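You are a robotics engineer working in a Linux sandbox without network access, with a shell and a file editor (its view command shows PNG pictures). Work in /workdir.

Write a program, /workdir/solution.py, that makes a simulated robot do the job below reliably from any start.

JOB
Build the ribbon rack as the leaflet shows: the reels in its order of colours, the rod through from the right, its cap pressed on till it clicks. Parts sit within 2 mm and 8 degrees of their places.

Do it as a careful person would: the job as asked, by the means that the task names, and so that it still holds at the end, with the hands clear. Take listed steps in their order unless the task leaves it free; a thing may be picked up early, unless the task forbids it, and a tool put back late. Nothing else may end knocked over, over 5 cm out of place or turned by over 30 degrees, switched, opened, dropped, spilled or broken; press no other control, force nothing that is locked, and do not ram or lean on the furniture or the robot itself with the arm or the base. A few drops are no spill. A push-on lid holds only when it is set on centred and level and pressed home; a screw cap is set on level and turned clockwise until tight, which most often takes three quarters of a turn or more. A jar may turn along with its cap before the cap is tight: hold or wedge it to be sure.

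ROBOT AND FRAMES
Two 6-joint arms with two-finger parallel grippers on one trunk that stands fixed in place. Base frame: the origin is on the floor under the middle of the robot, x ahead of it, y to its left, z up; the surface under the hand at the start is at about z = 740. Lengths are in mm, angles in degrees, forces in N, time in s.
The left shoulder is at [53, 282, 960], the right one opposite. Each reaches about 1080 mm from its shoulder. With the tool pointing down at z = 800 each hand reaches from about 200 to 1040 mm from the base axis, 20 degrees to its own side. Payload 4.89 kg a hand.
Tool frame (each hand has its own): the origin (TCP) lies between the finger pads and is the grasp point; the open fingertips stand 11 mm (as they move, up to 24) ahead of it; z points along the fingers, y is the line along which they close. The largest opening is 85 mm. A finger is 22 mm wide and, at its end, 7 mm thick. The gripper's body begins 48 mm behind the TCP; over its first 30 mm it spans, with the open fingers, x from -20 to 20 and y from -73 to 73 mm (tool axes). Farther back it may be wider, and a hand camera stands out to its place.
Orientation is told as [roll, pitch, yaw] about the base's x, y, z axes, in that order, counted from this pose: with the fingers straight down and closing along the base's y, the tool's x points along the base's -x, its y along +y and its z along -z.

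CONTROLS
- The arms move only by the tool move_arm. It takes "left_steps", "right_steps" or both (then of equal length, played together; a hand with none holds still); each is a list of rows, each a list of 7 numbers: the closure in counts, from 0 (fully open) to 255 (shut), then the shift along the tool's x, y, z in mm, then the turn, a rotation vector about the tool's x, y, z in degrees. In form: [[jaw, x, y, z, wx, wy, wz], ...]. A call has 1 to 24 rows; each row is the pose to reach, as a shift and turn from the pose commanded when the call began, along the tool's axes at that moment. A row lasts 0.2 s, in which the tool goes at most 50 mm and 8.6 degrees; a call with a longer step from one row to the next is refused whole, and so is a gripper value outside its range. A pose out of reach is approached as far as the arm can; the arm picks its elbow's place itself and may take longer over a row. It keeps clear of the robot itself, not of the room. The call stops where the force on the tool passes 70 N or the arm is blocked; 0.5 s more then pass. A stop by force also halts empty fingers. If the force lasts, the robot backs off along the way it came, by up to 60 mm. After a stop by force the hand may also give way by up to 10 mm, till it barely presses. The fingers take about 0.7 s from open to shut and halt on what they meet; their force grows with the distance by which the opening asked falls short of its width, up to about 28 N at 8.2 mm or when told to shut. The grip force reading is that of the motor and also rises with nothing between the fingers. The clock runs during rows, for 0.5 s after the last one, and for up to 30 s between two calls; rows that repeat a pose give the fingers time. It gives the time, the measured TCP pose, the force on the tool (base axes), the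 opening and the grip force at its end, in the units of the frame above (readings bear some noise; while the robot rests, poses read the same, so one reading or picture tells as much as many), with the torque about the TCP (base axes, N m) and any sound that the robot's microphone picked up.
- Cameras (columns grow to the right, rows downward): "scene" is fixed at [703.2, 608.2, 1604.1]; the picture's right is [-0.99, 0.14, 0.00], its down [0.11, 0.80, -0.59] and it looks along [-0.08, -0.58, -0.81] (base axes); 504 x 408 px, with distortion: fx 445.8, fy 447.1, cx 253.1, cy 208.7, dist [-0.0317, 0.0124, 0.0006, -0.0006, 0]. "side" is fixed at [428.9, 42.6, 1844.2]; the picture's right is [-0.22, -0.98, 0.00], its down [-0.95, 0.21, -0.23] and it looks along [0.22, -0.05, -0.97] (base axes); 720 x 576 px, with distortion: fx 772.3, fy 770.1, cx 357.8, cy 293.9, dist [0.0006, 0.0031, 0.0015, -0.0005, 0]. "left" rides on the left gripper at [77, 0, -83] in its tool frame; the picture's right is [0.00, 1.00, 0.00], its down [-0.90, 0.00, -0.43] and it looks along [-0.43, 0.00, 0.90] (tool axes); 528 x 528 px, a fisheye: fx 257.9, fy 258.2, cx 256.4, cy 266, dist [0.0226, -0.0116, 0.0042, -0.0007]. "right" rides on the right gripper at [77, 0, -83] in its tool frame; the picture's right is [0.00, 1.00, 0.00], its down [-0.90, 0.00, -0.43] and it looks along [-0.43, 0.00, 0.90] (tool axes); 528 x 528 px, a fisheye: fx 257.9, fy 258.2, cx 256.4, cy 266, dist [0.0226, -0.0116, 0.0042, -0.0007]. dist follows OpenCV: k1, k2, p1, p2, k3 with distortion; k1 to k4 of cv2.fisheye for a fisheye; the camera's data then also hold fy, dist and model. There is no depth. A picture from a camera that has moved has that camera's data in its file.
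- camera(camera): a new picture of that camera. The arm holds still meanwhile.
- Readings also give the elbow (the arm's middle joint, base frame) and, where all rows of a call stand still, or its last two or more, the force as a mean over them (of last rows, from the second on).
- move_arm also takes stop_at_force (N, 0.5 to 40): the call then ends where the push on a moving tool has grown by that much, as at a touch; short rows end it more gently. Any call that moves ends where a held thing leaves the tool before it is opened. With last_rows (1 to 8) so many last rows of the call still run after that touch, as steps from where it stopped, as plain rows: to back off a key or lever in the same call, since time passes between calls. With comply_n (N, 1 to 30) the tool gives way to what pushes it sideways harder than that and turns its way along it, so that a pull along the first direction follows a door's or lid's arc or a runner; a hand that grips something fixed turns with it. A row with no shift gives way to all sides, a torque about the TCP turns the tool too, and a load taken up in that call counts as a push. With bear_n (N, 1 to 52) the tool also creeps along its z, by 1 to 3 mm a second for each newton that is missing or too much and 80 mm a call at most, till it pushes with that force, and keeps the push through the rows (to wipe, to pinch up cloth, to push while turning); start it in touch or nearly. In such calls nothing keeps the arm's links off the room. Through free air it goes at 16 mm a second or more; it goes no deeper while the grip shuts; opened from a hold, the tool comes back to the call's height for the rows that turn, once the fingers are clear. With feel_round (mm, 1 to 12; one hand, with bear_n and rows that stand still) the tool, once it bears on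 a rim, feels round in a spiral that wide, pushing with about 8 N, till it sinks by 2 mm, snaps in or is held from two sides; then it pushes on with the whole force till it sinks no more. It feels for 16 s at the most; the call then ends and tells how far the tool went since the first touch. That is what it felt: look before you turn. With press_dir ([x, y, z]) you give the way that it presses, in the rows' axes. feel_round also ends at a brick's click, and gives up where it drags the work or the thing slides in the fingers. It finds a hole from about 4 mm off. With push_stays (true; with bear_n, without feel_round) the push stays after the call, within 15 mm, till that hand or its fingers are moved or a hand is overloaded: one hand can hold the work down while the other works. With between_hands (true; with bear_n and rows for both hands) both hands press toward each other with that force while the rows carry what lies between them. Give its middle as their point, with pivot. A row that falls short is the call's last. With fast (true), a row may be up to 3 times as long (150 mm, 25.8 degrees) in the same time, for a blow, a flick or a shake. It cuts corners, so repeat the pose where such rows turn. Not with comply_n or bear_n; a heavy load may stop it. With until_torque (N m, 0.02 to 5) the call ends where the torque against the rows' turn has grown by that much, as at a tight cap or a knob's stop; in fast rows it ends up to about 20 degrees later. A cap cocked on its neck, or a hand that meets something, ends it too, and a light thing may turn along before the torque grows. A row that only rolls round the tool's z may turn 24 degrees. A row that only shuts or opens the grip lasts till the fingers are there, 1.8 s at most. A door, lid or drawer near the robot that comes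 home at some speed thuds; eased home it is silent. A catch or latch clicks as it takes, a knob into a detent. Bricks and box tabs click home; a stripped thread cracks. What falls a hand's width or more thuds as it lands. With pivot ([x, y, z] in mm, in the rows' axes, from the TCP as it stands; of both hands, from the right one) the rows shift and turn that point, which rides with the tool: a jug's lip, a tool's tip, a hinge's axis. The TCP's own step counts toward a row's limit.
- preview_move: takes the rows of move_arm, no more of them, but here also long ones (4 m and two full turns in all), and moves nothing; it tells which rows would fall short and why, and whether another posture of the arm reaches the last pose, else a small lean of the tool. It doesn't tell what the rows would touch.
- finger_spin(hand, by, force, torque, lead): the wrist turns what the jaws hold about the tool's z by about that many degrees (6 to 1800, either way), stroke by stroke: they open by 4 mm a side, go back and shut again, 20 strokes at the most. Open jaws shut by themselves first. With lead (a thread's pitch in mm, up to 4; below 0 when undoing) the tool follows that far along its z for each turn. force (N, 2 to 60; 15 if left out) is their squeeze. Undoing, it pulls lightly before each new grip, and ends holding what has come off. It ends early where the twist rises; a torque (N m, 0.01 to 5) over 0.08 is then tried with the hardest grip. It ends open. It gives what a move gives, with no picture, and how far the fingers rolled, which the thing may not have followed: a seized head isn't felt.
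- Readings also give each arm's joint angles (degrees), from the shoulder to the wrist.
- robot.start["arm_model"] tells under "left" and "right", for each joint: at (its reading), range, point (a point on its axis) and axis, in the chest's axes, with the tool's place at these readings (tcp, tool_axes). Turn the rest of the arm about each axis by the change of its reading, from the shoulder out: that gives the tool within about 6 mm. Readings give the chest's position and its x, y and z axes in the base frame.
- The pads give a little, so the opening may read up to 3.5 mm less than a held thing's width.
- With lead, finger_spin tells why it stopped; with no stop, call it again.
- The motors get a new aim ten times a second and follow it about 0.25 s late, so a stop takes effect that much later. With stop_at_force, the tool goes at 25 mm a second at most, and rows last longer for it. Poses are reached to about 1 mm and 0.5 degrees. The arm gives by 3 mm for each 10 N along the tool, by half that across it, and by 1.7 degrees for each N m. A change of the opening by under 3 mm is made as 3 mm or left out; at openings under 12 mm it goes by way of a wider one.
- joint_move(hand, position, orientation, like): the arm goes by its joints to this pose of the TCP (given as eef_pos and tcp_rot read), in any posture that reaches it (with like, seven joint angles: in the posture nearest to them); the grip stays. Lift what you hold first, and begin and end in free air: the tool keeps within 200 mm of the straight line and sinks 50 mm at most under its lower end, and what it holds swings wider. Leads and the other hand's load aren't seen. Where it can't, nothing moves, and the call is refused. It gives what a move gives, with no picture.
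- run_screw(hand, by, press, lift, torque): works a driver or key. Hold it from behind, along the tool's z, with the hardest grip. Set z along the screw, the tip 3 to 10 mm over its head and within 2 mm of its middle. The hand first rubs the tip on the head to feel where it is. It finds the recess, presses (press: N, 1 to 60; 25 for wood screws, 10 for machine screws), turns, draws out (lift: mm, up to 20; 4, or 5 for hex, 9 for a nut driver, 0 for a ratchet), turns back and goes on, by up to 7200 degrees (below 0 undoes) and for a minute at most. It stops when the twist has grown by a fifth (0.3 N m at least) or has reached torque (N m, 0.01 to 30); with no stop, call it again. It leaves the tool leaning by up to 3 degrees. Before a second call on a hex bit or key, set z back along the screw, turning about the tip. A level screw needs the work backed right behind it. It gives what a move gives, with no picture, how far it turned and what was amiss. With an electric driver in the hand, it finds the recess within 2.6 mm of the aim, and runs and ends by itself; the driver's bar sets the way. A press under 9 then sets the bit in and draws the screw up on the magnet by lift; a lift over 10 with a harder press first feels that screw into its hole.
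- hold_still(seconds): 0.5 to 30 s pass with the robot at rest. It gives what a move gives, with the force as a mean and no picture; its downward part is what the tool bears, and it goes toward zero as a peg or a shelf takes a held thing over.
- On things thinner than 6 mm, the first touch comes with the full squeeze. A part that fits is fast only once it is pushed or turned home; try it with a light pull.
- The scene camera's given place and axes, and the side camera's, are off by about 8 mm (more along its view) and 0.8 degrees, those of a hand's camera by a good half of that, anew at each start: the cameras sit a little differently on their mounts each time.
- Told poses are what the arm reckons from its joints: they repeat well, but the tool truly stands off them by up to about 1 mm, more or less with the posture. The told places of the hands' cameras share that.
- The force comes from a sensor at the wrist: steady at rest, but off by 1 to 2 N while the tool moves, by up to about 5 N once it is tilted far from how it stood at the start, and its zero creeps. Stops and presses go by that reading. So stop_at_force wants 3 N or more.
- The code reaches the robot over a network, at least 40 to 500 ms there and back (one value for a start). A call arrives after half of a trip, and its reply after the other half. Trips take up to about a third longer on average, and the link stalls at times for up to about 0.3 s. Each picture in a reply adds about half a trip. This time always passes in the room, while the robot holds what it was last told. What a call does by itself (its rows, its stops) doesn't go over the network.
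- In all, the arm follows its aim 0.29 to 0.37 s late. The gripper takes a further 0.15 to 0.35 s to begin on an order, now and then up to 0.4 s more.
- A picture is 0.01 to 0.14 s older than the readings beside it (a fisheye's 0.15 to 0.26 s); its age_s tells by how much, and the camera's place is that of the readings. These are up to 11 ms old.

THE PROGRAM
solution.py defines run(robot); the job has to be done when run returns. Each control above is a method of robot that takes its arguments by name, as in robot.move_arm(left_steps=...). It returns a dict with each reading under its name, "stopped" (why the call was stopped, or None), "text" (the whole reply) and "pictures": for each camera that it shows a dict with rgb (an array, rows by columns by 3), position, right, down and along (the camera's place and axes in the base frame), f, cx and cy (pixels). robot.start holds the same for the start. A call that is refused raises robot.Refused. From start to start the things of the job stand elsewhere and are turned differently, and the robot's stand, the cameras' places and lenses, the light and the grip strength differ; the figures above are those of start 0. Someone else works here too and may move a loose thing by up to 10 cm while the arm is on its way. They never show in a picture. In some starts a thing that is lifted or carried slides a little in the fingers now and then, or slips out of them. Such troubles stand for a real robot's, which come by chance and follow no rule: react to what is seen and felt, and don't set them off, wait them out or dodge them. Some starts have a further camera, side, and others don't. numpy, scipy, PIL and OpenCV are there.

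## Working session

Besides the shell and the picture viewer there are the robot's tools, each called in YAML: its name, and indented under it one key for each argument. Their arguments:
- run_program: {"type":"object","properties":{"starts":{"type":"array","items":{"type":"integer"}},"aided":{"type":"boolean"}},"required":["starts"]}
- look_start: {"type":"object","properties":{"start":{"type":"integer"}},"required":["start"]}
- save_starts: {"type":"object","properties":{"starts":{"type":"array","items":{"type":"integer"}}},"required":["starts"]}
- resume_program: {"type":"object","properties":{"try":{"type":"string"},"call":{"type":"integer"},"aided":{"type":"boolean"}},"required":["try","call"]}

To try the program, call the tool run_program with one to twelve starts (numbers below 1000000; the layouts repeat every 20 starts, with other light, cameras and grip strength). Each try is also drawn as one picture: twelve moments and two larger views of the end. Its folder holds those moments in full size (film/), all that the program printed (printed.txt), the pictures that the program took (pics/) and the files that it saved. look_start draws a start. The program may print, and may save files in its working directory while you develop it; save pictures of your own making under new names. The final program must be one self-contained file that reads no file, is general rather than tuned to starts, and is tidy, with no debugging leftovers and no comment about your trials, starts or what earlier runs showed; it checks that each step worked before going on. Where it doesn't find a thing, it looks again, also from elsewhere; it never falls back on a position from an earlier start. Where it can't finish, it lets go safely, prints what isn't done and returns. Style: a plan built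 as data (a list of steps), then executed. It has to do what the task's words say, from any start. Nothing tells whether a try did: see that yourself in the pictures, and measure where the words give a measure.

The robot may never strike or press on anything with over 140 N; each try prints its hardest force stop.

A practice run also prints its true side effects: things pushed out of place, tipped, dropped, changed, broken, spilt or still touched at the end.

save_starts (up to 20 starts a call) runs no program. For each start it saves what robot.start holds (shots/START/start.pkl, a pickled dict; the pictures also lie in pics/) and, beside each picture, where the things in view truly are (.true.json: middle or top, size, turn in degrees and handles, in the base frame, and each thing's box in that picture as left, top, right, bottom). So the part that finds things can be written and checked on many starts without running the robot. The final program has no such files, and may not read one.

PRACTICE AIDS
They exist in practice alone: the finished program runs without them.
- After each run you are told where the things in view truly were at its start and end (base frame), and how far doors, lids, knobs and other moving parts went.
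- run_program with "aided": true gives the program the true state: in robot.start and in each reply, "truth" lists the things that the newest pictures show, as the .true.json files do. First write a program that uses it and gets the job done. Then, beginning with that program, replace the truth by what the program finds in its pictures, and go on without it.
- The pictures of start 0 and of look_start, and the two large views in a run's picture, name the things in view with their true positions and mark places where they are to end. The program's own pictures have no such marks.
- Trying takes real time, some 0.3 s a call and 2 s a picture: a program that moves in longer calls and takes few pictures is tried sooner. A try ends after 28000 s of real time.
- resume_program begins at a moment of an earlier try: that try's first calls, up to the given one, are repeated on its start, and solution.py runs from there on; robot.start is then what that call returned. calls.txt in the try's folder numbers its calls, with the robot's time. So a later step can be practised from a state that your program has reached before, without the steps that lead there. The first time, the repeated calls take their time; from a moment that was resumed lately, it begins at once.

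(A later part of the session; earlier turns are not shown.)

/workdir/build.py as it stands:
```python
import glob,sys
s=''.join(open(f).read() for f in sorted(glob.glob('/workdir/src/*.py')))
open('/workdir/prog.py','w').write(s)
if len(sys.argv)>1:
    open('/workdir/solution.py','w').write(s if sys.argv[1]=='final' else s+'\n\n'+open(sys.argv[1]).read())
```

```bash
cd /workdir && cat src/40_arm.py; cat ed.py sm.py ov.py cr.py
```

```text
# --------------------------------------------------------------------------
# Arms
# --------------------------------------------------------------------------
DOWN = np.diag([-1.0, 1.0, -1.0])
MIRROR = np.diag([1.0, -1.0, 1.0, 1.0])
FOOT = np.array([60.0, -420.0, 960.0])          # of the right arm; the left one is its mirror image
UPPER_ARM, FOREARM, WRIST_SIDE, WRIST_LINK, HAND_LENGTH = 425.0, 392.0, 134.0, 100.0, 242.0
LINK_RADIUS = 62.0
STAND_CORNER = np.array([150.0, 805.0])         # x and z of the front edge of the robot's own stand
BOWL = np.array([-Z] + [(*(r * p), -np.sqrt(1 - r * r)) for r in (0.6, 0.95) for p in arc(1, step=45)])
SHUT = 255


class Link:
    """The robot's controls and its newest readings."""

    def __init__(self, robot):
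        self.robot, self.readings = robot, dict(robot.start)
        self.clicked = False

    def call(self, control, **arguments):
        try:
            reply = getattr(self.robot, control)(**arguments)
        except self.robot.Refused as refusal:
            raise Setback(f"the robot refused a call: {refusal}") from None
        self.readings.update(reply)
        self.clicked |= bool(re.search("heard.*(click|snap)", reply["text"]))
        return reply


@dataclass
class Posture:
    roll: float                     # the last joint's angle
    strain: float                   # grows toward the limits of reach; 1 at the limit
    joints: np.ndarray              # points along the forearm and the wrist


def wrist_axes(at, z):
    """For the right arm: the wrist's middle, the arm's sideways axis and the wrist link's direction."""
    wrist = at - HAND_LENGTH * z
    x, y, _ = wrist - FOOT
    swing = np.arctan2(y, x) - np.arcsin(min(1.0, WRIST_SIDE / np.hypot(x, y)))
    side = np.array([-np.sin(swing), np.cos(swing), 0])
    return wrist, side, unit(np.cross(z, side))


def spaced(start, goals, mm):
    """The way through some poses in steps that suit a row."""
    path = []
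    for goal in goals:
        distance, angle = gap(start, goal)
        count = int(max(distance / mm, angle / 6.8, 0.001) + 0.9999)
        path += [between(start, goal, (i + 1) / count) for i in range(count)]
        start = goal
    return path


class Hand:
    def __init__(self, link, side):
        self.link, self.side = link, side
        self.mount, self.offset = pose(), np.zeros(3)
        self.jaw = 0
        self.load = None            # the thing in the fingers
        self.held = None            # its pose in the tool's frame
        self.backing = False        # it stands behind the rod's knob

    def reading(self, name):
        return self.link.readings[f"{self.side}_{name}"]

    @property
    def tool(self):
        axes = Rotation.from_euler("xyz", self.reading("tcp_rot"), degrees=True).as_matrix() @ DOWN
        return pose(self.reading("eef_pos") + self.offset, axes)

    @property
    def width(self):
        return self.reading("width")

    @property
    def busy(self):
        return self.backing or self.load is not None

    @property
    def shape(self):
        return gripper_shape(round(85 * (1 - self.jaw / SHUT) if self.load is None else self.width))

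    def sided(self, tool):
        """Turns a pose of the right hand into this hand's, and back."""
        return MIRROR @ tool @ MIRROR if self.side == "left" else tool

    def posture(self, tool):
        tool = self.sided(tool)
        x, z = tool[:3, 0], tool[:3, 2]
        wrist, side, link = wrist_axes(tool[:3, 3], z)
        end = wrist - WRIST_LINK * link - WRIST_SIDE * side
        span = min(norm(end - FOOT), UPPER_ARM + FOREARM)
        along = (UPPER_ARM ** 2 - FOREARM ** 2 + span ** 2) / (2 * span)
        toward = unit(end - FOOT)
        elbow = FOOT + along * toward + np.sqrt(max(UPPER_ARM ** 2 - along ** 2, 0)) * np.cross(toward, side)
        roll = np.degrees(np.arctan2(np.cross(x, link) @ z, -link @ x))
        joints = np.array([wrist + 50 * z, wrist, wrist - WRIST_LINK * link, end, (2 * end + elbow) / 3])
        off_the_stand = max(1, (joints[:, ::2] - STAND_CORNER).max(1).min())
        strain = max(abs(roll) / 168, (norm(end - FOOT) - 400) / 400, 265 / span, z @ side / 0.96, z @ side / -0.8,
                     260 / norm((wrist - FOOT)[:2]), (LINK_RADIUS + 15) / off_the_stand)
        return Posture(roll, strain, joints * self.sided(pose((1, 1, 1)))[:3, 3])

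    def sweep(self, start, goal):
        """Poses on the straight way between two, turning as the wrist can."""
        first, last = self.posture(start).roll, self.posture(goal).roll
        start, goal = self.sided(start), self.sided(goal)
        distance, angle = gap(start, goal)
        path = []
        for share in np.linspace(0, 1, int(max(distance / 14, abs(last - first) / 2.1, angle / 2.1)) + 2):
            at, z = (start[:3, k] + share * (goal[:3, k] - start[:3, k]) for k in (3, 2))
            z = unit(z)
            x = rotation(z * (first + share * (last - first))) @ -wrist_axes(at, z)[2]
            path.append(self.sided(pose(at, np.array([x, np.cross(z, x), z]).T)))

    def rows(self, path):
        """As many of the path's first poses as one call takes."""
        back = inverse(self.tool)
        steps = itertools.takewhile(lambda step: gap(step, pose())[1] < 120, (back @ p for p in path[:24]))
        return [[self.jaw, *map(float, step[:3, 3]), *map(float, rotation_vector(step))] for step in steps]

    def move(self, *goals, mm=45, guard=None):
        """Goes straight through some poses. Tells whether a touch or a jam ended that early."""
        path = [*goals, goals[-1], goals[-1]]
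        options = {"stop_at_force": guard} if guard else {}
        for _ in range(20):
            path = spaced(self.tool, path, mm)
            rows = self.rows(path)
            stopped = self.link.call("move_arm", **{f"{self.side}_steps": rows}, **options)["stopped"]
            if self.load:
                self.load.pose = self.tool @ self.held
            self.check_load()
            path = path[len(rows):]
            if stopped or len(path) < 2:
                return bool(stopped)
        return True

    def check_load(self):
        thing = self.load
        if thing and self.width < thing.kind.width - 4.5:
            self.load = thing.leeway = None
            raise Setback(f"the {thing.name} has left the {self.side} hand")

    def set_jaw(self, opening):
        self.jaw = int(np.clip(SHUT * (1 - opening / 85), 0, SHUT))

    def fingers(self, opening):
        self.set_jaw(opening)
        self.link.call("move_arm", **{f"{self.side}_steps": [[self.jaw, 0, 0, 0, 0, 0, 0]] * 2})

    def look(self):
        view = View(self, self.link.call("camera", camera=self.side)["pictures"][self.side])
        self.check_load()
        return view


def sub(p,*pairs):
    p='/workdir/src/'+[f for f in __import__('os').listdir('/workdir/src') if f.startswith(p)][0]; s=open(p).read()
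    for a,b in zip(pairs[::2],pairs[1::2]):
        if isinstance(a,tuple):
            i=s.index(a[0]); j=s.index(a[1],i+1) if a[1] else len(s); s=s[:i]+b+s[j:]
        else:
            assert s.count(a)==1,(s.count(a),a); s=s.replace(a,b)
    open(p,'w').write(s)
# usage: sm.py RUNPREFIX : summary of the logs of a run
import sys,glob,re
for d in sorted(glob.glob(f'/workdir/runs/{sys.argv[1]}*'),key=lambda d:int(d.split('start')[-1])):
    L=open(d+'/log.txt').read().split('\n'); step=None; touches={}
    for l in L:
        if 'STEP' in l: step=l.split('STEP ')[1].split(' cpu')[0]
        if 'force on the tool' in l: touches[step]=touches.get(step,0)+1
    low=lambda key,k:min([float(x) for l in L if key in l for x in re.findall(rf' {k}(\d\.\d+)',l)[:1]] or [9])
    print('==',d.split('/')[-1],L[-2],'touch',{k.replace('divider ','d').replace(' cheek','C').replace(' reel',''):v for k,v in touches.items() if v>1 or 'div' not in k and 'cheek' not in k and k!='cap'},
          'min m base',low('sight base','m'),'held',low('held','m'),'q cap',low('in_rack cap','q'),'rod',low('in_rack rod','q'))
    last=None
    for l in L:
        if 'PRINT' in l or 'Error' in l:
            t=l.split('] ',1)[-1]
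            if t!=last and 'is built' not in t: print('    ',l[:150])
            last=t
# usage: ov.py RUN n1 n2 ... [-c crop] [-r raw]; draws the program's world on its pictures
from off import *
import json
from PIL import Image
def states(run):
    f=open(f'/workdir/runs/{run}/states.pkl','rb'); S={}
    while True:
        try: n,s=pickle.load(f); S[n]=s
        except EOFError: return S
def bench_at(s):
    r=R0(); r.start=s['readings']; b=Bench(r); b.table=s['table']
    for k,v in s['things'].items(): b.things[k].__dict__.update(v)
    for h in b.hands: h.__dict__.update(s['hands'][h.side]); h.load=h.load and b.things[h.load]
    return b
def view_at(run,n,S,b=None):
    cams=[int(l.split()[0]) for l in open(f'/workdir/runs/{run}/calls.txt') if 'camera' in l]
    files=sorted(glob.glob(f'/workdir/runs/{run}/pics/*.png'),key=lambda f:int(f.split('/')[-1].split('_')[0]))
    f=files[cams.index(n)-len(cams)]
    j=json.load(open(f[:-4]+'.json')); j['rgb']=np.array(Image.open(f).convert('RGB')); side=f[:-4].split('_')[-1]
    own=bench_at(S[n]); v=View(getattr(own,side),j)
    if b: v.hand=getattr(b,side)
    return own,v
if __name__=='__main__':
    run=glob.glob(f'/workdir/runs/{sys.argv[1]}*')[0].split('/')[-1]; S=states(run); ims=[]
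    args=sys.argv[2:]; raw='-r' in args; full='-f' in args
    for n in [int(a) for a in args if a[0]!='-']:
        b,v=view_at(run,n,S)
        im=draw(v,[] if raw else [(t.shape,t.pose) for t in b.known(b.room)],scale=2)
        im=cv2.resize(im,None,fx=.62,fy=.62,interpolation=cv2.INTER_AREA) if full else im[300:940,200:840]
        cv2.putText(im,str(n),(5,20),0,.7,(0,255,255),2); ims.append(im)
    k=min(len(ims),3 if len(ims)!=4 else 2)
    while len(ims)%k: ims.append(ims[0]*0)
    cv2.imwrite('/workdir/v/a.png',np.vstack([np.hstack(ims[i:i+k]) for i in range(0,len(ims),k)]))
# usage: cr.py RUN thing half scale n1 n2 ... : crops about a thing, with and without its outline
from ov import *
run=glob.glob(f'/workdir/runs/{sys.argv[1]}*')[0].split('/')[-1]; S=states(run); name=sys.argv[2]; half=int(sys.argv[3]); k=int(sys.argv[4]); ims=[]
for n in map(int,sys.argv[5:]):
    b,v=view_at(run,n,S); t=b.things[name]
    im=draw(v,[(t.shape,t.pose)],scale=k,others=[(o.shape,o.pose) for o in b.known(t,b.room)]); raw=draw(v,[],scale=k)
    c=np.clip((v.project(t.middle)*k).astype(int),half*k,(528-half)*k); cut=lambda a:a[c[1]-half*k:c[1]+half*k,c[0]-half*k:c[0]+half*k]
    im=np.vstack([cut(im),cut(raw)]); cv2.putText(im,str(n),(5,20),0,.7,(0,255,255),2); ims.append(im)
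cv2.imwrite('v/a.png',np.hstack(ims))
```

```bash
cd /workdir && export OMP_NUM_THREADS=1 OPENBLAS_NUM_THREADS=1 && awk '/STEP divider 5/,/STEP divider 6/' runs/016_start99/log.txt | cut -c1-190 | head -60; awk '/STEP cap/,0' runs/016_start99/log.txt | cut -c1-190 | head -70
```

```text
[134 265s] STEP divider 5 cpu 46
[134 265s]   grip divider 5 left c2.0 t4/4 s0
[136 271s]   sight divider 5 m1.43 q0.91 n64 moved[-0.1 -0.2  1.1] 0.4deg cpu0.1 err[-0.2  0.3  0.4]
[138 274s]   sight divider 5 m1.48 q0.91 n64 moved[0.3 0.2 0.1] 0.5deg cpu0.1 err[0.2 0.4 0.6]
[139 277s]   fingers left 0 -> 47.9
[141 280s]   held divider 5 m1.19 q0.83 n57 moved[-0.2 -0.5  0.4] 0.4deg cpu0.1 err[-0.4  0.1  0.3] w 47.9
[141 280s]   sight base m1.53 q0.92 n337 moved[ 0.   0.6 -0.5] 0.1deg cpu0.2 err[-0.5  0.1 -0.3]
[143 282s]   held divider 5 m1.20 q0.83 n58 moved[ 0.   0.1 -0.1] 0.1deg cpu0.1 err[-0.6  0.1  1.2] w 47.9
[143 282s]   sight base m1.53 q0.93 n337 moved[-0.4 -0.4  1. ] 0.0deg cpu0.2 err[-0.9 -0.3  0.2]
[146 288s]   fingers left 54 -> 54.0
[148 290s]   sight base m1.72 q0.92 n476 moved[ 0.  -0.2  0.2] 0.1deg cpu0.2 err[-0.9 -0.5  0.3]
[148 290s]   in_rack divider 5 1 q0.25 n15 [-0.8  0.1  0. ]
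[154 305s]   sight base m1.73 q0.86 n1474 moved[ 0.3  0.4 -0.2] 0.1deg cpu0.6 err[-0.5 -0.4 -0.1]
[154 305s]   in_rack divider 5 2 q0.30 n24 [ 0.5 -0.1 -0. ]
[154 305s] PRINT divider 5: the divider 5 does not sit in its place
[158 310s]   in_rack divider 5 1 q0.33 n12 [-0.1  0.1 -0. ]
[158 310s]   search divider 5 1 views rests 1.36[ 697. -103.  751.] 1.29[ 708. -103.  757.] 1.26[ 702. -106.  740.]
[160 315s]   in_rack divider 5 2 q0.41 n42 [-0.1  0.  -0. ]
[160 315s]   search divider 5 2 views rests 1.27[ 705. -103.  749.] 1.22[ 701. -103.  750.] 1.01[ 702. -103.  748.]
[160 315s]   find divider 5 True err[ 0.3 -0.2  1.1]
[160 315s] STEP divider 5 cpu 54
[164 325s]   sight base m1.75 q0.87 n1491 moved[-0.1  0.2  0.1] 0.2deg cpu0.6 err[-0.5 -0.5 -0.2]
[164 325s]   in_rack divider 5 2 q0.26 n21 [ 0.5  0.1 -0. ]
[164 325s] PRINT divider 5: the divider 5 does not sit in its place
[168 330s]   in_rack divider 5 1 q0.44 n15 [-0.9  0.1  0. ]
[168 330s]   search divider 5 1 views rests 1.38[ 705. -103.  749.] 1.36[ 702. -106.  740.] 1.22[ 699. -104.  765.]
[170 336s]   in_rack divider 5 2 q0.42 n43 [-1.2  0.1  0.1]
[170 336s]   search divider 5 2 views rests 1.25[ 695. -104.  749.] 1.22[ 705. -103.  748.] 1.02[ 702. -102.  748.]
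[170 336s]   find divider 5 True err[-1.7 -0.5  0.1]
[170 336s] STEP divider 5 cpu 59
[170 336s]   grip divider 5 right c1.3 t10/0 s0
[172 342s]   sight divider 5 m1.23 q0.97 n57 moved[1.4 0.1 0.7] 8.6deg cpu0.1 err[-0.3 -0.4  0.8]
[172 342s]   grip divider 5 right c1.1 t2/4 s0
[174 344s]   sight divider 5 m1.15 q0.88 n51 moved[-0.2  0.6 -0.4] 1.3deg cpu0.1 err[-0.5  0.2  0.4]
[176 348s]   sight divider 5 m1.16 q0.84 n48 moved[-0.1 -0.3  0.4] 0.2deg cpu0.1 err[-0.5 -0.2  0.7]
[177 350s]   fingers right 0 -> 47.9
[179 352s]   held divider 5 m1.27 q0.86 n60 moved[-0.  -0.  -0.1] 0.8deg cpu0.1 err[-0.6  0.2  0.7] w 47.9
[179 352s]   sight base m1.51 q0.88 n338 moved[0.4 0.3 0.7] 0.1deg cpu0.2 err[-0.1 -0.2  0.3]
[182 359s]   fingers right 54 -> 54.0
[184 361s]   sight base m1.70 q0.89 n489 moved[-0.1 -0.1 -0. ] 0.1deg cpu0.3 err[-0.3 -0.3  0.1]
[184 361s]   in_rack divider 5 1 q0.90 n54 [ 0.1  0.2 -0. ]
[184 361s] STEP divider 6 cpu 61
[354 728s] STEP cap cpu 92
[354 728s]   grip cap left c6.8 t49/41 s0
[358 743s]   sight cap m1.94 q0.86 n42 moved[ 0.3 -0.  -0.2] 0.0deg cpu0.1 
[360 746s]   sight cap m1.76 q0.78 n28 moved[ 0.4 -0.3  0.2] 0.0deg cpu0.1 
[361 748s]   fingers left 0 -> 21.3
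[366 765s]   held cap m1.75 q0.90 n18 moved[-0.3  0.8  1.4] 5.2deg cpu0.1  w 21.3
[366 765s]   sight base m1.44 q0.81 n548 moved[ 0.4 -0.5 -0.4] 0.4deg cpu0.3 err[-0.1 -0.6 -0.1]
[368 767s]   held cap m1.64 q0.85 n17 moved[ 0.2 -0.8 -0.4] 9.1deg cpu0.1  w 21.3
[368 767s]   sight base m1.45 q0.78 n561 moved[ 0.3  0.4 -0.1] 0.2deg cpu0.3 err[ 0.  -0.3 -0.2]
[370 769s]   held cap m1.81 q0.95 n19 moved[-0.2  0.7  1. ] 7.8deg cpu0.1  w 21.3
[370 769s]   sight base m1.43 q0.81 n516 moved[-0.1 -0.1  0.2] 0.3deg cpu0.3 err[-0.2 -0.4  0.1]
[372 771s]   held cap m1.63 q0.80 n16 moved[ 0.4 -0.3 -0. ] 4.0deg cpu0.1  w 21.3
[372 771s]   sight base m1.45 q0.79 n559 moved[ 0.2  0.5 -0.1] 0.3deg cpu0.3 err[-0.1 -0.1 -0. ]
[373 773s] PRINT cap: the cap does not keep still in the fingers
[379 786s]   held cap m1.87 q0.95 n19 moved[-0.1 -0.1 -1.1] 3.0deg cpu0.1  w 21.3
[381 789s]   fingers left 28 -> 28.3
[383 791s]   sight cap m1.98 q0.85 n29 moved[-2.3 -1.7  0. ] 0.2deg cpu0.1 
[383 791s] STEP cap cpu 96
[383 791s]   grip cap left c1.5 t4/4 s0
[386 801s]   sight cap m2.01 q0.81 n39 moved[ 0.5 -0.2 -0.1] 0.3deg cpu0.1 
[388 804s]   sight cap m1.72 q0.58 n28 moved[ 0.3 -0.1 -0.1] 1.3deg cpu0.1 
[389 806s]   fingers left 0 -> 22.1
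[393 816s]   held cap m1.20 q0.84 n27 moved[ 0.  -0.2 -0.3] 1.6deg cpu0.1  w 22.1
[393 816s]   sight base m0.66 q0.65 n20 moved[4.1 0.3 0.2] 1.9deg cpu0.3 err[-0.1 -0.1 -0. ]
[393 816s] PRINT cap: the base is not where it was
[399 829s]   held cap m1.67 q0.84 n27 moved[ 0.  -0.2 -0.2] 0.2deg cpu0.1  w 22.1
[401 832s]   fingers left 28 -> 28.0
[403 834s]   sight cap m2.10 q0.90 n43 moved[ 0.4 -0.1 -0. ] 1.3deg cpu0.1 
[406 844s]   search base 1 views rests 1.47[688. -55. 740.] 1.47[688. -55. 740.] 1.47[688. -55. 740.]
[406 844s]   find base True err[-0.2 -0.2  0.3]
[406 844s] STEP cap cpu 101
[406 844s]   grip cap left c1.4 t4/4 s0
[409 857s]   sight cap m2.08 q0.88 n42 moved[-0.2  0.  -0. ] 0.0deg cpu0.1 
[411 860s]   sight cap m1.70 q0.56 n27 moved[ 0.  -0.3 -0.1] 1.4deg cpu0.1 
[412 862s]   fingers left 0 -> 22.1
[416 873s]   held cap m1.22 q0.84 n27 moved[-0.  -0.4 -0.6] 1.0deg cpu0.1  w 22.1
[416 873s]   sight base m0.54 q0.53 n16 moved[ 0.3 -1.7  0.1] 0.2deg cpu0.3 err[-0.2 -0.2  0.3]
[416 873s] PRINT cap: the base is not where it was
[422 886s]   held cap m1.68 q0.84 n27 moved[ 0.1 -0.1 -0.1] 0.1deg cpu0.1  w 22.1
[424 890s]   fingers left 28 -> 28.0
[426 892s]   sight cap m2.04 q0.83 n40 moved[ 1.  -0.2  0. ] 1.1deg cpu0.1 
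[429 902s]   search base 1 views rests 1.48[688. -55. 740.] 1.48[688. -55. 740.] 1.48[688. -55. 740.]
[429 902s]   find base True err[-0.2 -0.2  0.4]
[429 902s] STEP cap cpu 106
[429 902s]   grip cap left c1.4 t4/4 s0
[432 915s]   sight cap m2.12 q0.92 n44 moved[-0.2  0.3  0. ] 0.9deg cpu0.1 
[434 918s]   sight cap m1.71 q0.58 n28 moved[ 0.2 -0.7 -0.1] 1.1deg cpu0.1 
[435 920s]   fingers left 0 -> 22.1
[439 931s]   held cap m1.23 q0.88 n28 moved[ 0.2 -0.1 -0.7] 1.3deg cpu0.1  w 22.1
[439 931s]   sight base m0.63 q0.62 n18 moved[ 0.9 -1.4  0.2] 0.3deg cpu0.3 err[-0.2 -0.2  0.4]
[439 931s] PRINT cap: the base is not where it was
[445 944s]   held cap m1.67 q0.84 n27 moved[ 0.1 -0.2 -0.3] 0.3deg cpu0.1  w 22.1
[447 948s]   fingers left 28 -> 28.0
[449 949s]   sight cap m2.03 q0.83 n40 moved[ 0.5  0.1 -0. ] 1.4deg cpu0.1 
[452 959s]   search base 1 views rests 1.54[688. -56. 741.] 1.54[688. -56. 741.] 1.54[688. -56. 741.]
[452 959s]   find base True err[-0.2 -0.5  0.5]
[452 959s] STEP cap cpu 111
[452 959s]   grip cap left c1.4 t4/4 s0
[455 972s]   sight cap m2.15 q0.94 n45 moved[-0.1 -0.2  0. ] 1.8deg cpu0.1 
[457 976s]   sight cap m1.74 q0.60 n29 moved[ 0.3 -0.3 -0.1] 1.7deg cpu0.1 
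[458 977s]   fingers left 0 -> 22.1
[462 988s]   held cap m1.25 q0.88 n28 moved[ 0.  -0.6 -1.2] 1.5deg cpu0.1  w 21.6
[462 988s]   sight base m0.61 q0.59 n20 moved[-2.1 -0.7 -0. ] 1.1deg cpu0.3 err[-0.2 -0.5  0.5]
[462 988s] PRINT cap: the base is not where it was
[468 1001s]   held cap m1.74 q0.91 n29 moved[-0.  -0.2 -0.3] 0.3deg cpu0.1  w 21.6
[470 1005s]   fingers left 28 -> 27.7
[472 1007s]   sight cap m2.10 q0.90 n43 moved[ 1.   0.1 -0.1] 1.1deg cpu0.1 
[475 1016s]   search base 1 views rests 1.52[688. -55. 740.] 1.52[688. -55. 740.] 1.52[688. -55. 740.]
[475 1016s]   find base True err[ 0.  -0.4  0.4]
[475 1016s] STEP cap cpu 117
```

```bash
cd /workdir && export OMP_NUM_THREADS=1 OPENBLAS_NUM_THREADS=1 && python3 build.py tail_dev.py >/dev/null; python3 cr.py 016_start99 "divider 5" 60 3 148 151 154 184
```

```text
Traceback (most recent call last):
  File "/workdir/cr.py", line 5, in <module>
    b,v=view_at(run,n,S); t=b.things[name]
        ~~~~~~~^^^^^^^^^
  File "/workdir/ov.py", line 18, in view_at
    f=files[cams.index(n)-len(cams)]
            ~~~~~~~~~~^^^
ValueError: 151 is not in list
```

View /workdir/v/a.png

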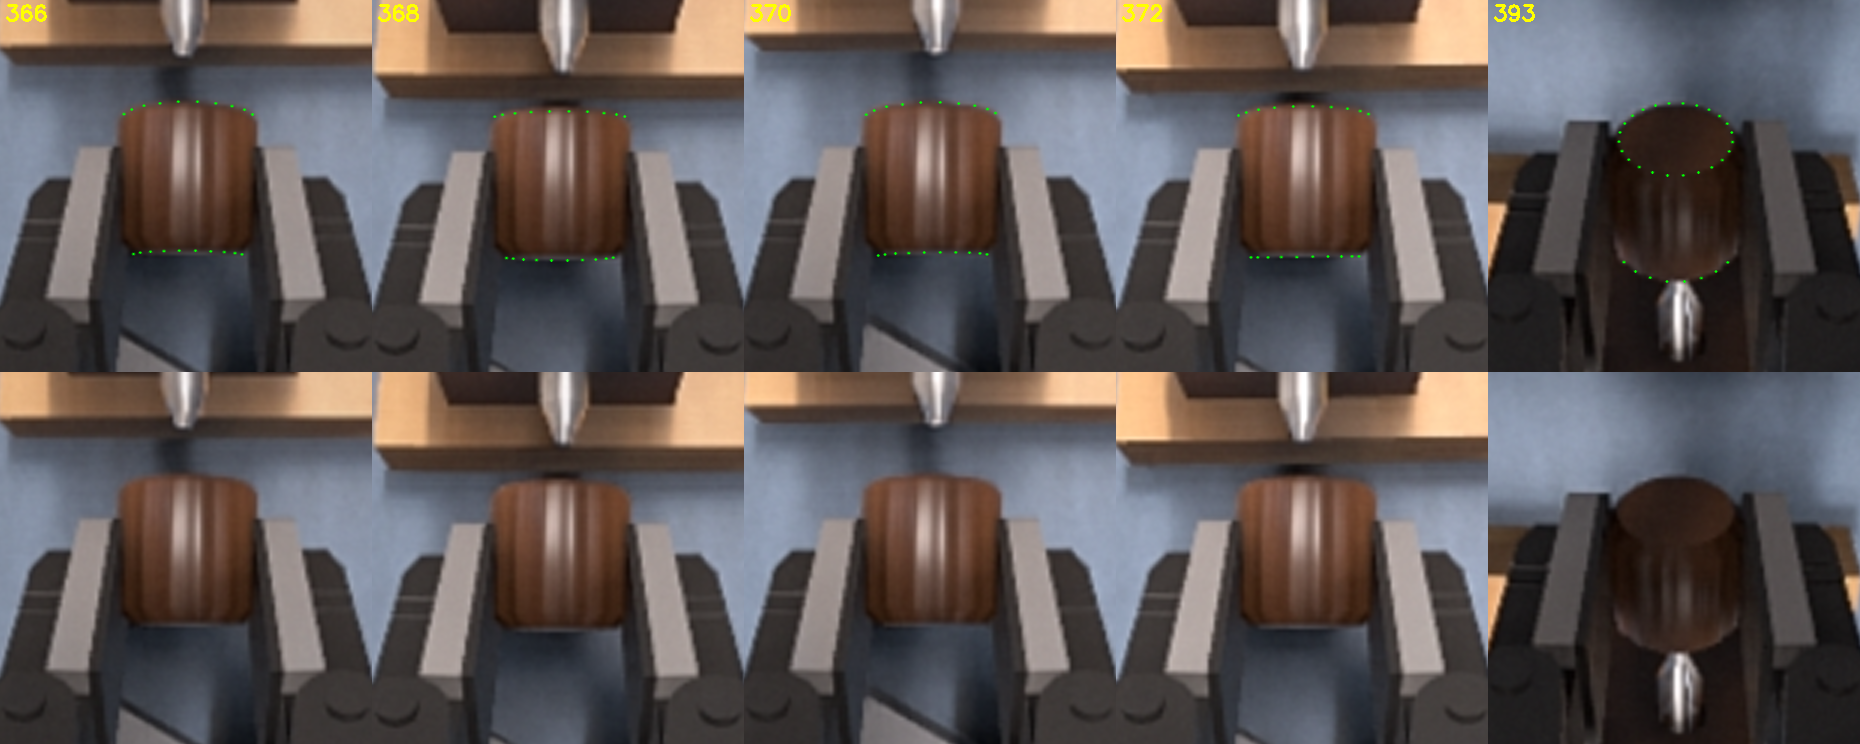

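```bash
cd /workdir && export OMP_NUM_THREADS=1 OPENBLAS_NUM_THREADS=1 && grep camera runs/016_start99/calls.txt | awk '$1>140 && $1<186 {printf $1" "}'; python3 cr.py 016_start99 "divider 5" 60 3 148 152 154 184
```

```text
141 143 148 152 154 158 160 162 164 168 170 172 174 176 179 184 
```

View /workdir/v/a.png

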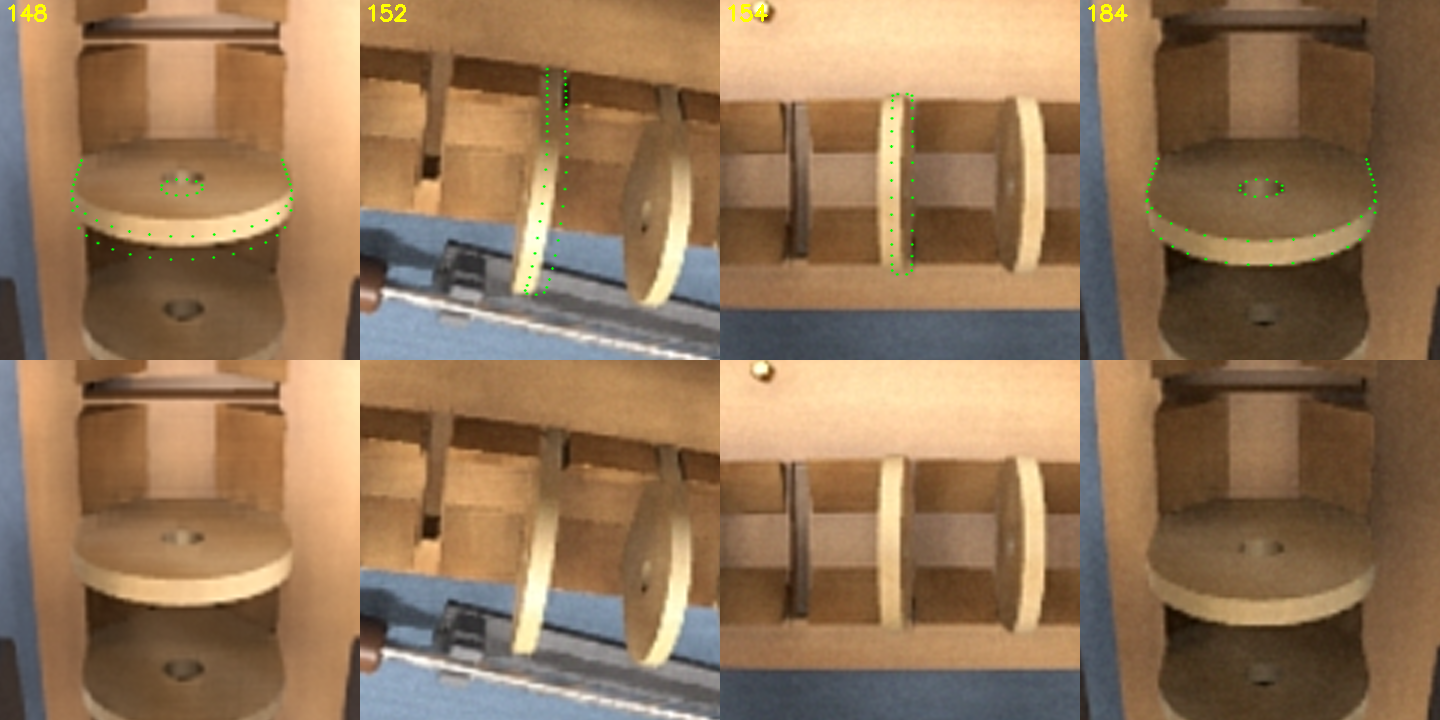

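```bash
cd /workdir && export OMP_NUM_THREADS=1 OPENBLAS_NUM_THREADS=1 && awk '/STEP right cheek/,/STEP divider 1/' runs/016_start95/log.txt | cut -c1-175 | head -70; python3 ov.py 016_start95 69 73 77 -f 2>&1 | tail -1;  grep camera runs/016_start95/calls.txt | awk '$1>60 && $1<100 {printf $1" "}'
```

```text
[57 132s] STEP right cheek cpu 34
[57 132s]   grip right cheek left c2.3 t4/4 s0
[59 136s]   sight right cheek m1.47 q0.86 n69 moved[0.6 0.6 2.1] 0.3deg cpu0.1 err[0.5 0.  1. ]
[61 140s]   sight right cheek m1.40 q0.82 n65 moved[ 0.   0.  -0.3] 0.6deg cpu0.1 err[0.5 0.  0.7]
[62 143s]   fingers left 0 -> 48.1
[63 147s]   ! stopped in row 18 (left hand): the held thing left the tool; the commanded  [] ('left', array([ 595.8, -217.8,  847.2]), array([-0.2,  1.4, -0.2]))
[63 147s] PRINT right cheek: the right cheek has left the left hand
[69 161s]   in_rack right cheek 1 q0.21 n8 [ 0.2  0.  -0. ]
[69 161s]   search right cheek 1 views rests 1.08[ 613. -246.  745.] 1.00[ 614. -255.  740.] 0.99[ 614. -255.  740.]
[71 167s]   in_rack right cheek 2 q0.13 n15 [ 0.1 -0.   0. ]
[71 167s]   search right cheek 2 views rests 1.18[ 621. -213.  745.] 1.12[ 621. -213.  744.] 1.12[ 621. -213.  744.]
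[71 167s]   find right cheek True err[  2.9   1.2 -17.5]
[71 167s] STEP right cheek cpu 40
[71 167s]   grip right cheek right c5.8 t49/41 s0
[75 184s]   sight right cheek m1.19 q0.57 n34 moved[ 0.7 -0.3  0. ] 0.3deg cpu0.1 err[  3.6   0.9 -17.5]
[77 187s]   sight right cheek m1.08 q0.50 n30 moved[ 1.7  0.1 -0. ] 1.3deg cpu0.1 err[  5.3   1.  -17.5]
[78 189s]   fingers right 0 -> 48.7
[81 198s]   held right cheek m0.62 q0.28 n17 moved[-1.  -2.1 -0.3] 4.1deg cpu0.1 err[ 6.3 18.9 -1.3] w 48.7
[81 198s] PRINT right cheek: the right cheek does not show in the fingers
[85 204s]   held right cheek m0.88 q0.30 n18 moved[0.1 1.8 0.9] 6.8deg cpu0.1 err[ 0.5 19.7 -1.2] w 48.3
[87 208s]   fingers right 54 -> 53.5
[89 210s]   sight right cheek m0.04 q0.08 n8 moved[-0.1  0.5 -0.1] 0.0deg cpu0.1 err[ 4.  1. 35.]
[89 210s] PRINT right cheek: the right cheek is not where it was
[93 219s]   in_rack right cheek 1 q0.13 n6 [-0.4  0.  -0. ]
[93 219s]   search right cheek 1 views rests 2.18[ 440. -179.  745.] 2.18[ 440. -179.  745.] 2.18[ 441. -179.  745.]
[93 219s]   find right cheek True err[-0.4  0.7  0.7]
[93 219s] STEP right cheek cpu 42
[93 219s]   grip right cheek right c5.3 t45/45 s0
[95 225s]   sight right cheek m2.12 q1.00 n82 moved[-0.5 -1.   0.2] 0.1deg cpu0.1 err[-0.9 -0.2  0.9]
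[97 229s]   sight right cheek m2.10 q0.98 n80 moved[-0.2 -0.  -0. ] 0.1deg cpu0.1 err[-1.1 -0.3  0.9]
[98 232s]   fingers right 0 -> 48.1
[100 237s]   held right cheek m1.63 q0.93 n57 moved[-0.5 -0.2 -0.4] 0.5deg cpu0.1 err[-0.5 -0.7  1.3] w 48.1
[100 237s]   sight base m1.20 q0.83 n205 moved[1.2 0.  1. ] 0.2deg cpu0.2 err[ 0.4 -0.1  1. ]
[102 239s]   held right cheek m1.63 q0.92 n56 moved[ 0.  -0.1 -0.1] 0.5deg cpu0.1 err[-0.6 -0.8  1.8] w 48.1
[102 239s]   sight base m1.21 q0.82 n214 moved[0.3 0.3 0.5] 0.0deg cpu0.2 err[0.7 0.3 1.4]
[104 244s]   ! stopped in row 10 (right hand): the force on the tool changed by as much as [] ('right', array([ 593.3, -237.1,  810.7]), array([1.3, 0.2, 0.8]))
[106 246s]   held right cheek m1.56 q0.87 n53 moved[-0.  -0.1 -0. ] 0.2deg cpu0.1 err[-0.4 -0.3  1.8] w 48.1
[106 246s]   sight base m1.23 q0.86 n219 moved[-0.2 -0.5 -0. ] 0.2deg cpu0.2 err[ 0.5 -0.1  1.2]
[109 253s]   fingers right 54 -> 53.5
[111 255s]   sight base m1.00 q0.80 n224 moved[0.5 0.4 0.2] 0.1deg cpu0.2 err[0.8 0.5 1. ]
[111 255s]   in_rack right cheek 1 q0.95 n69 [0.3 0.1 0.1]
[111 255s] STEP divider 1 cpu 45
ValueError: 73 is not in list
61 69 71 75 77 81 85 89 93 95 97 
```

```bash
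cd /workdir && export OMP_NUM_THREADS=1 OPENBLAS_NUM_THREADS=1 && python3 ov.py 016_start95 69 71 75 77 81 85 -f 2>&1 | tail -1
```

```text
(no output)
```

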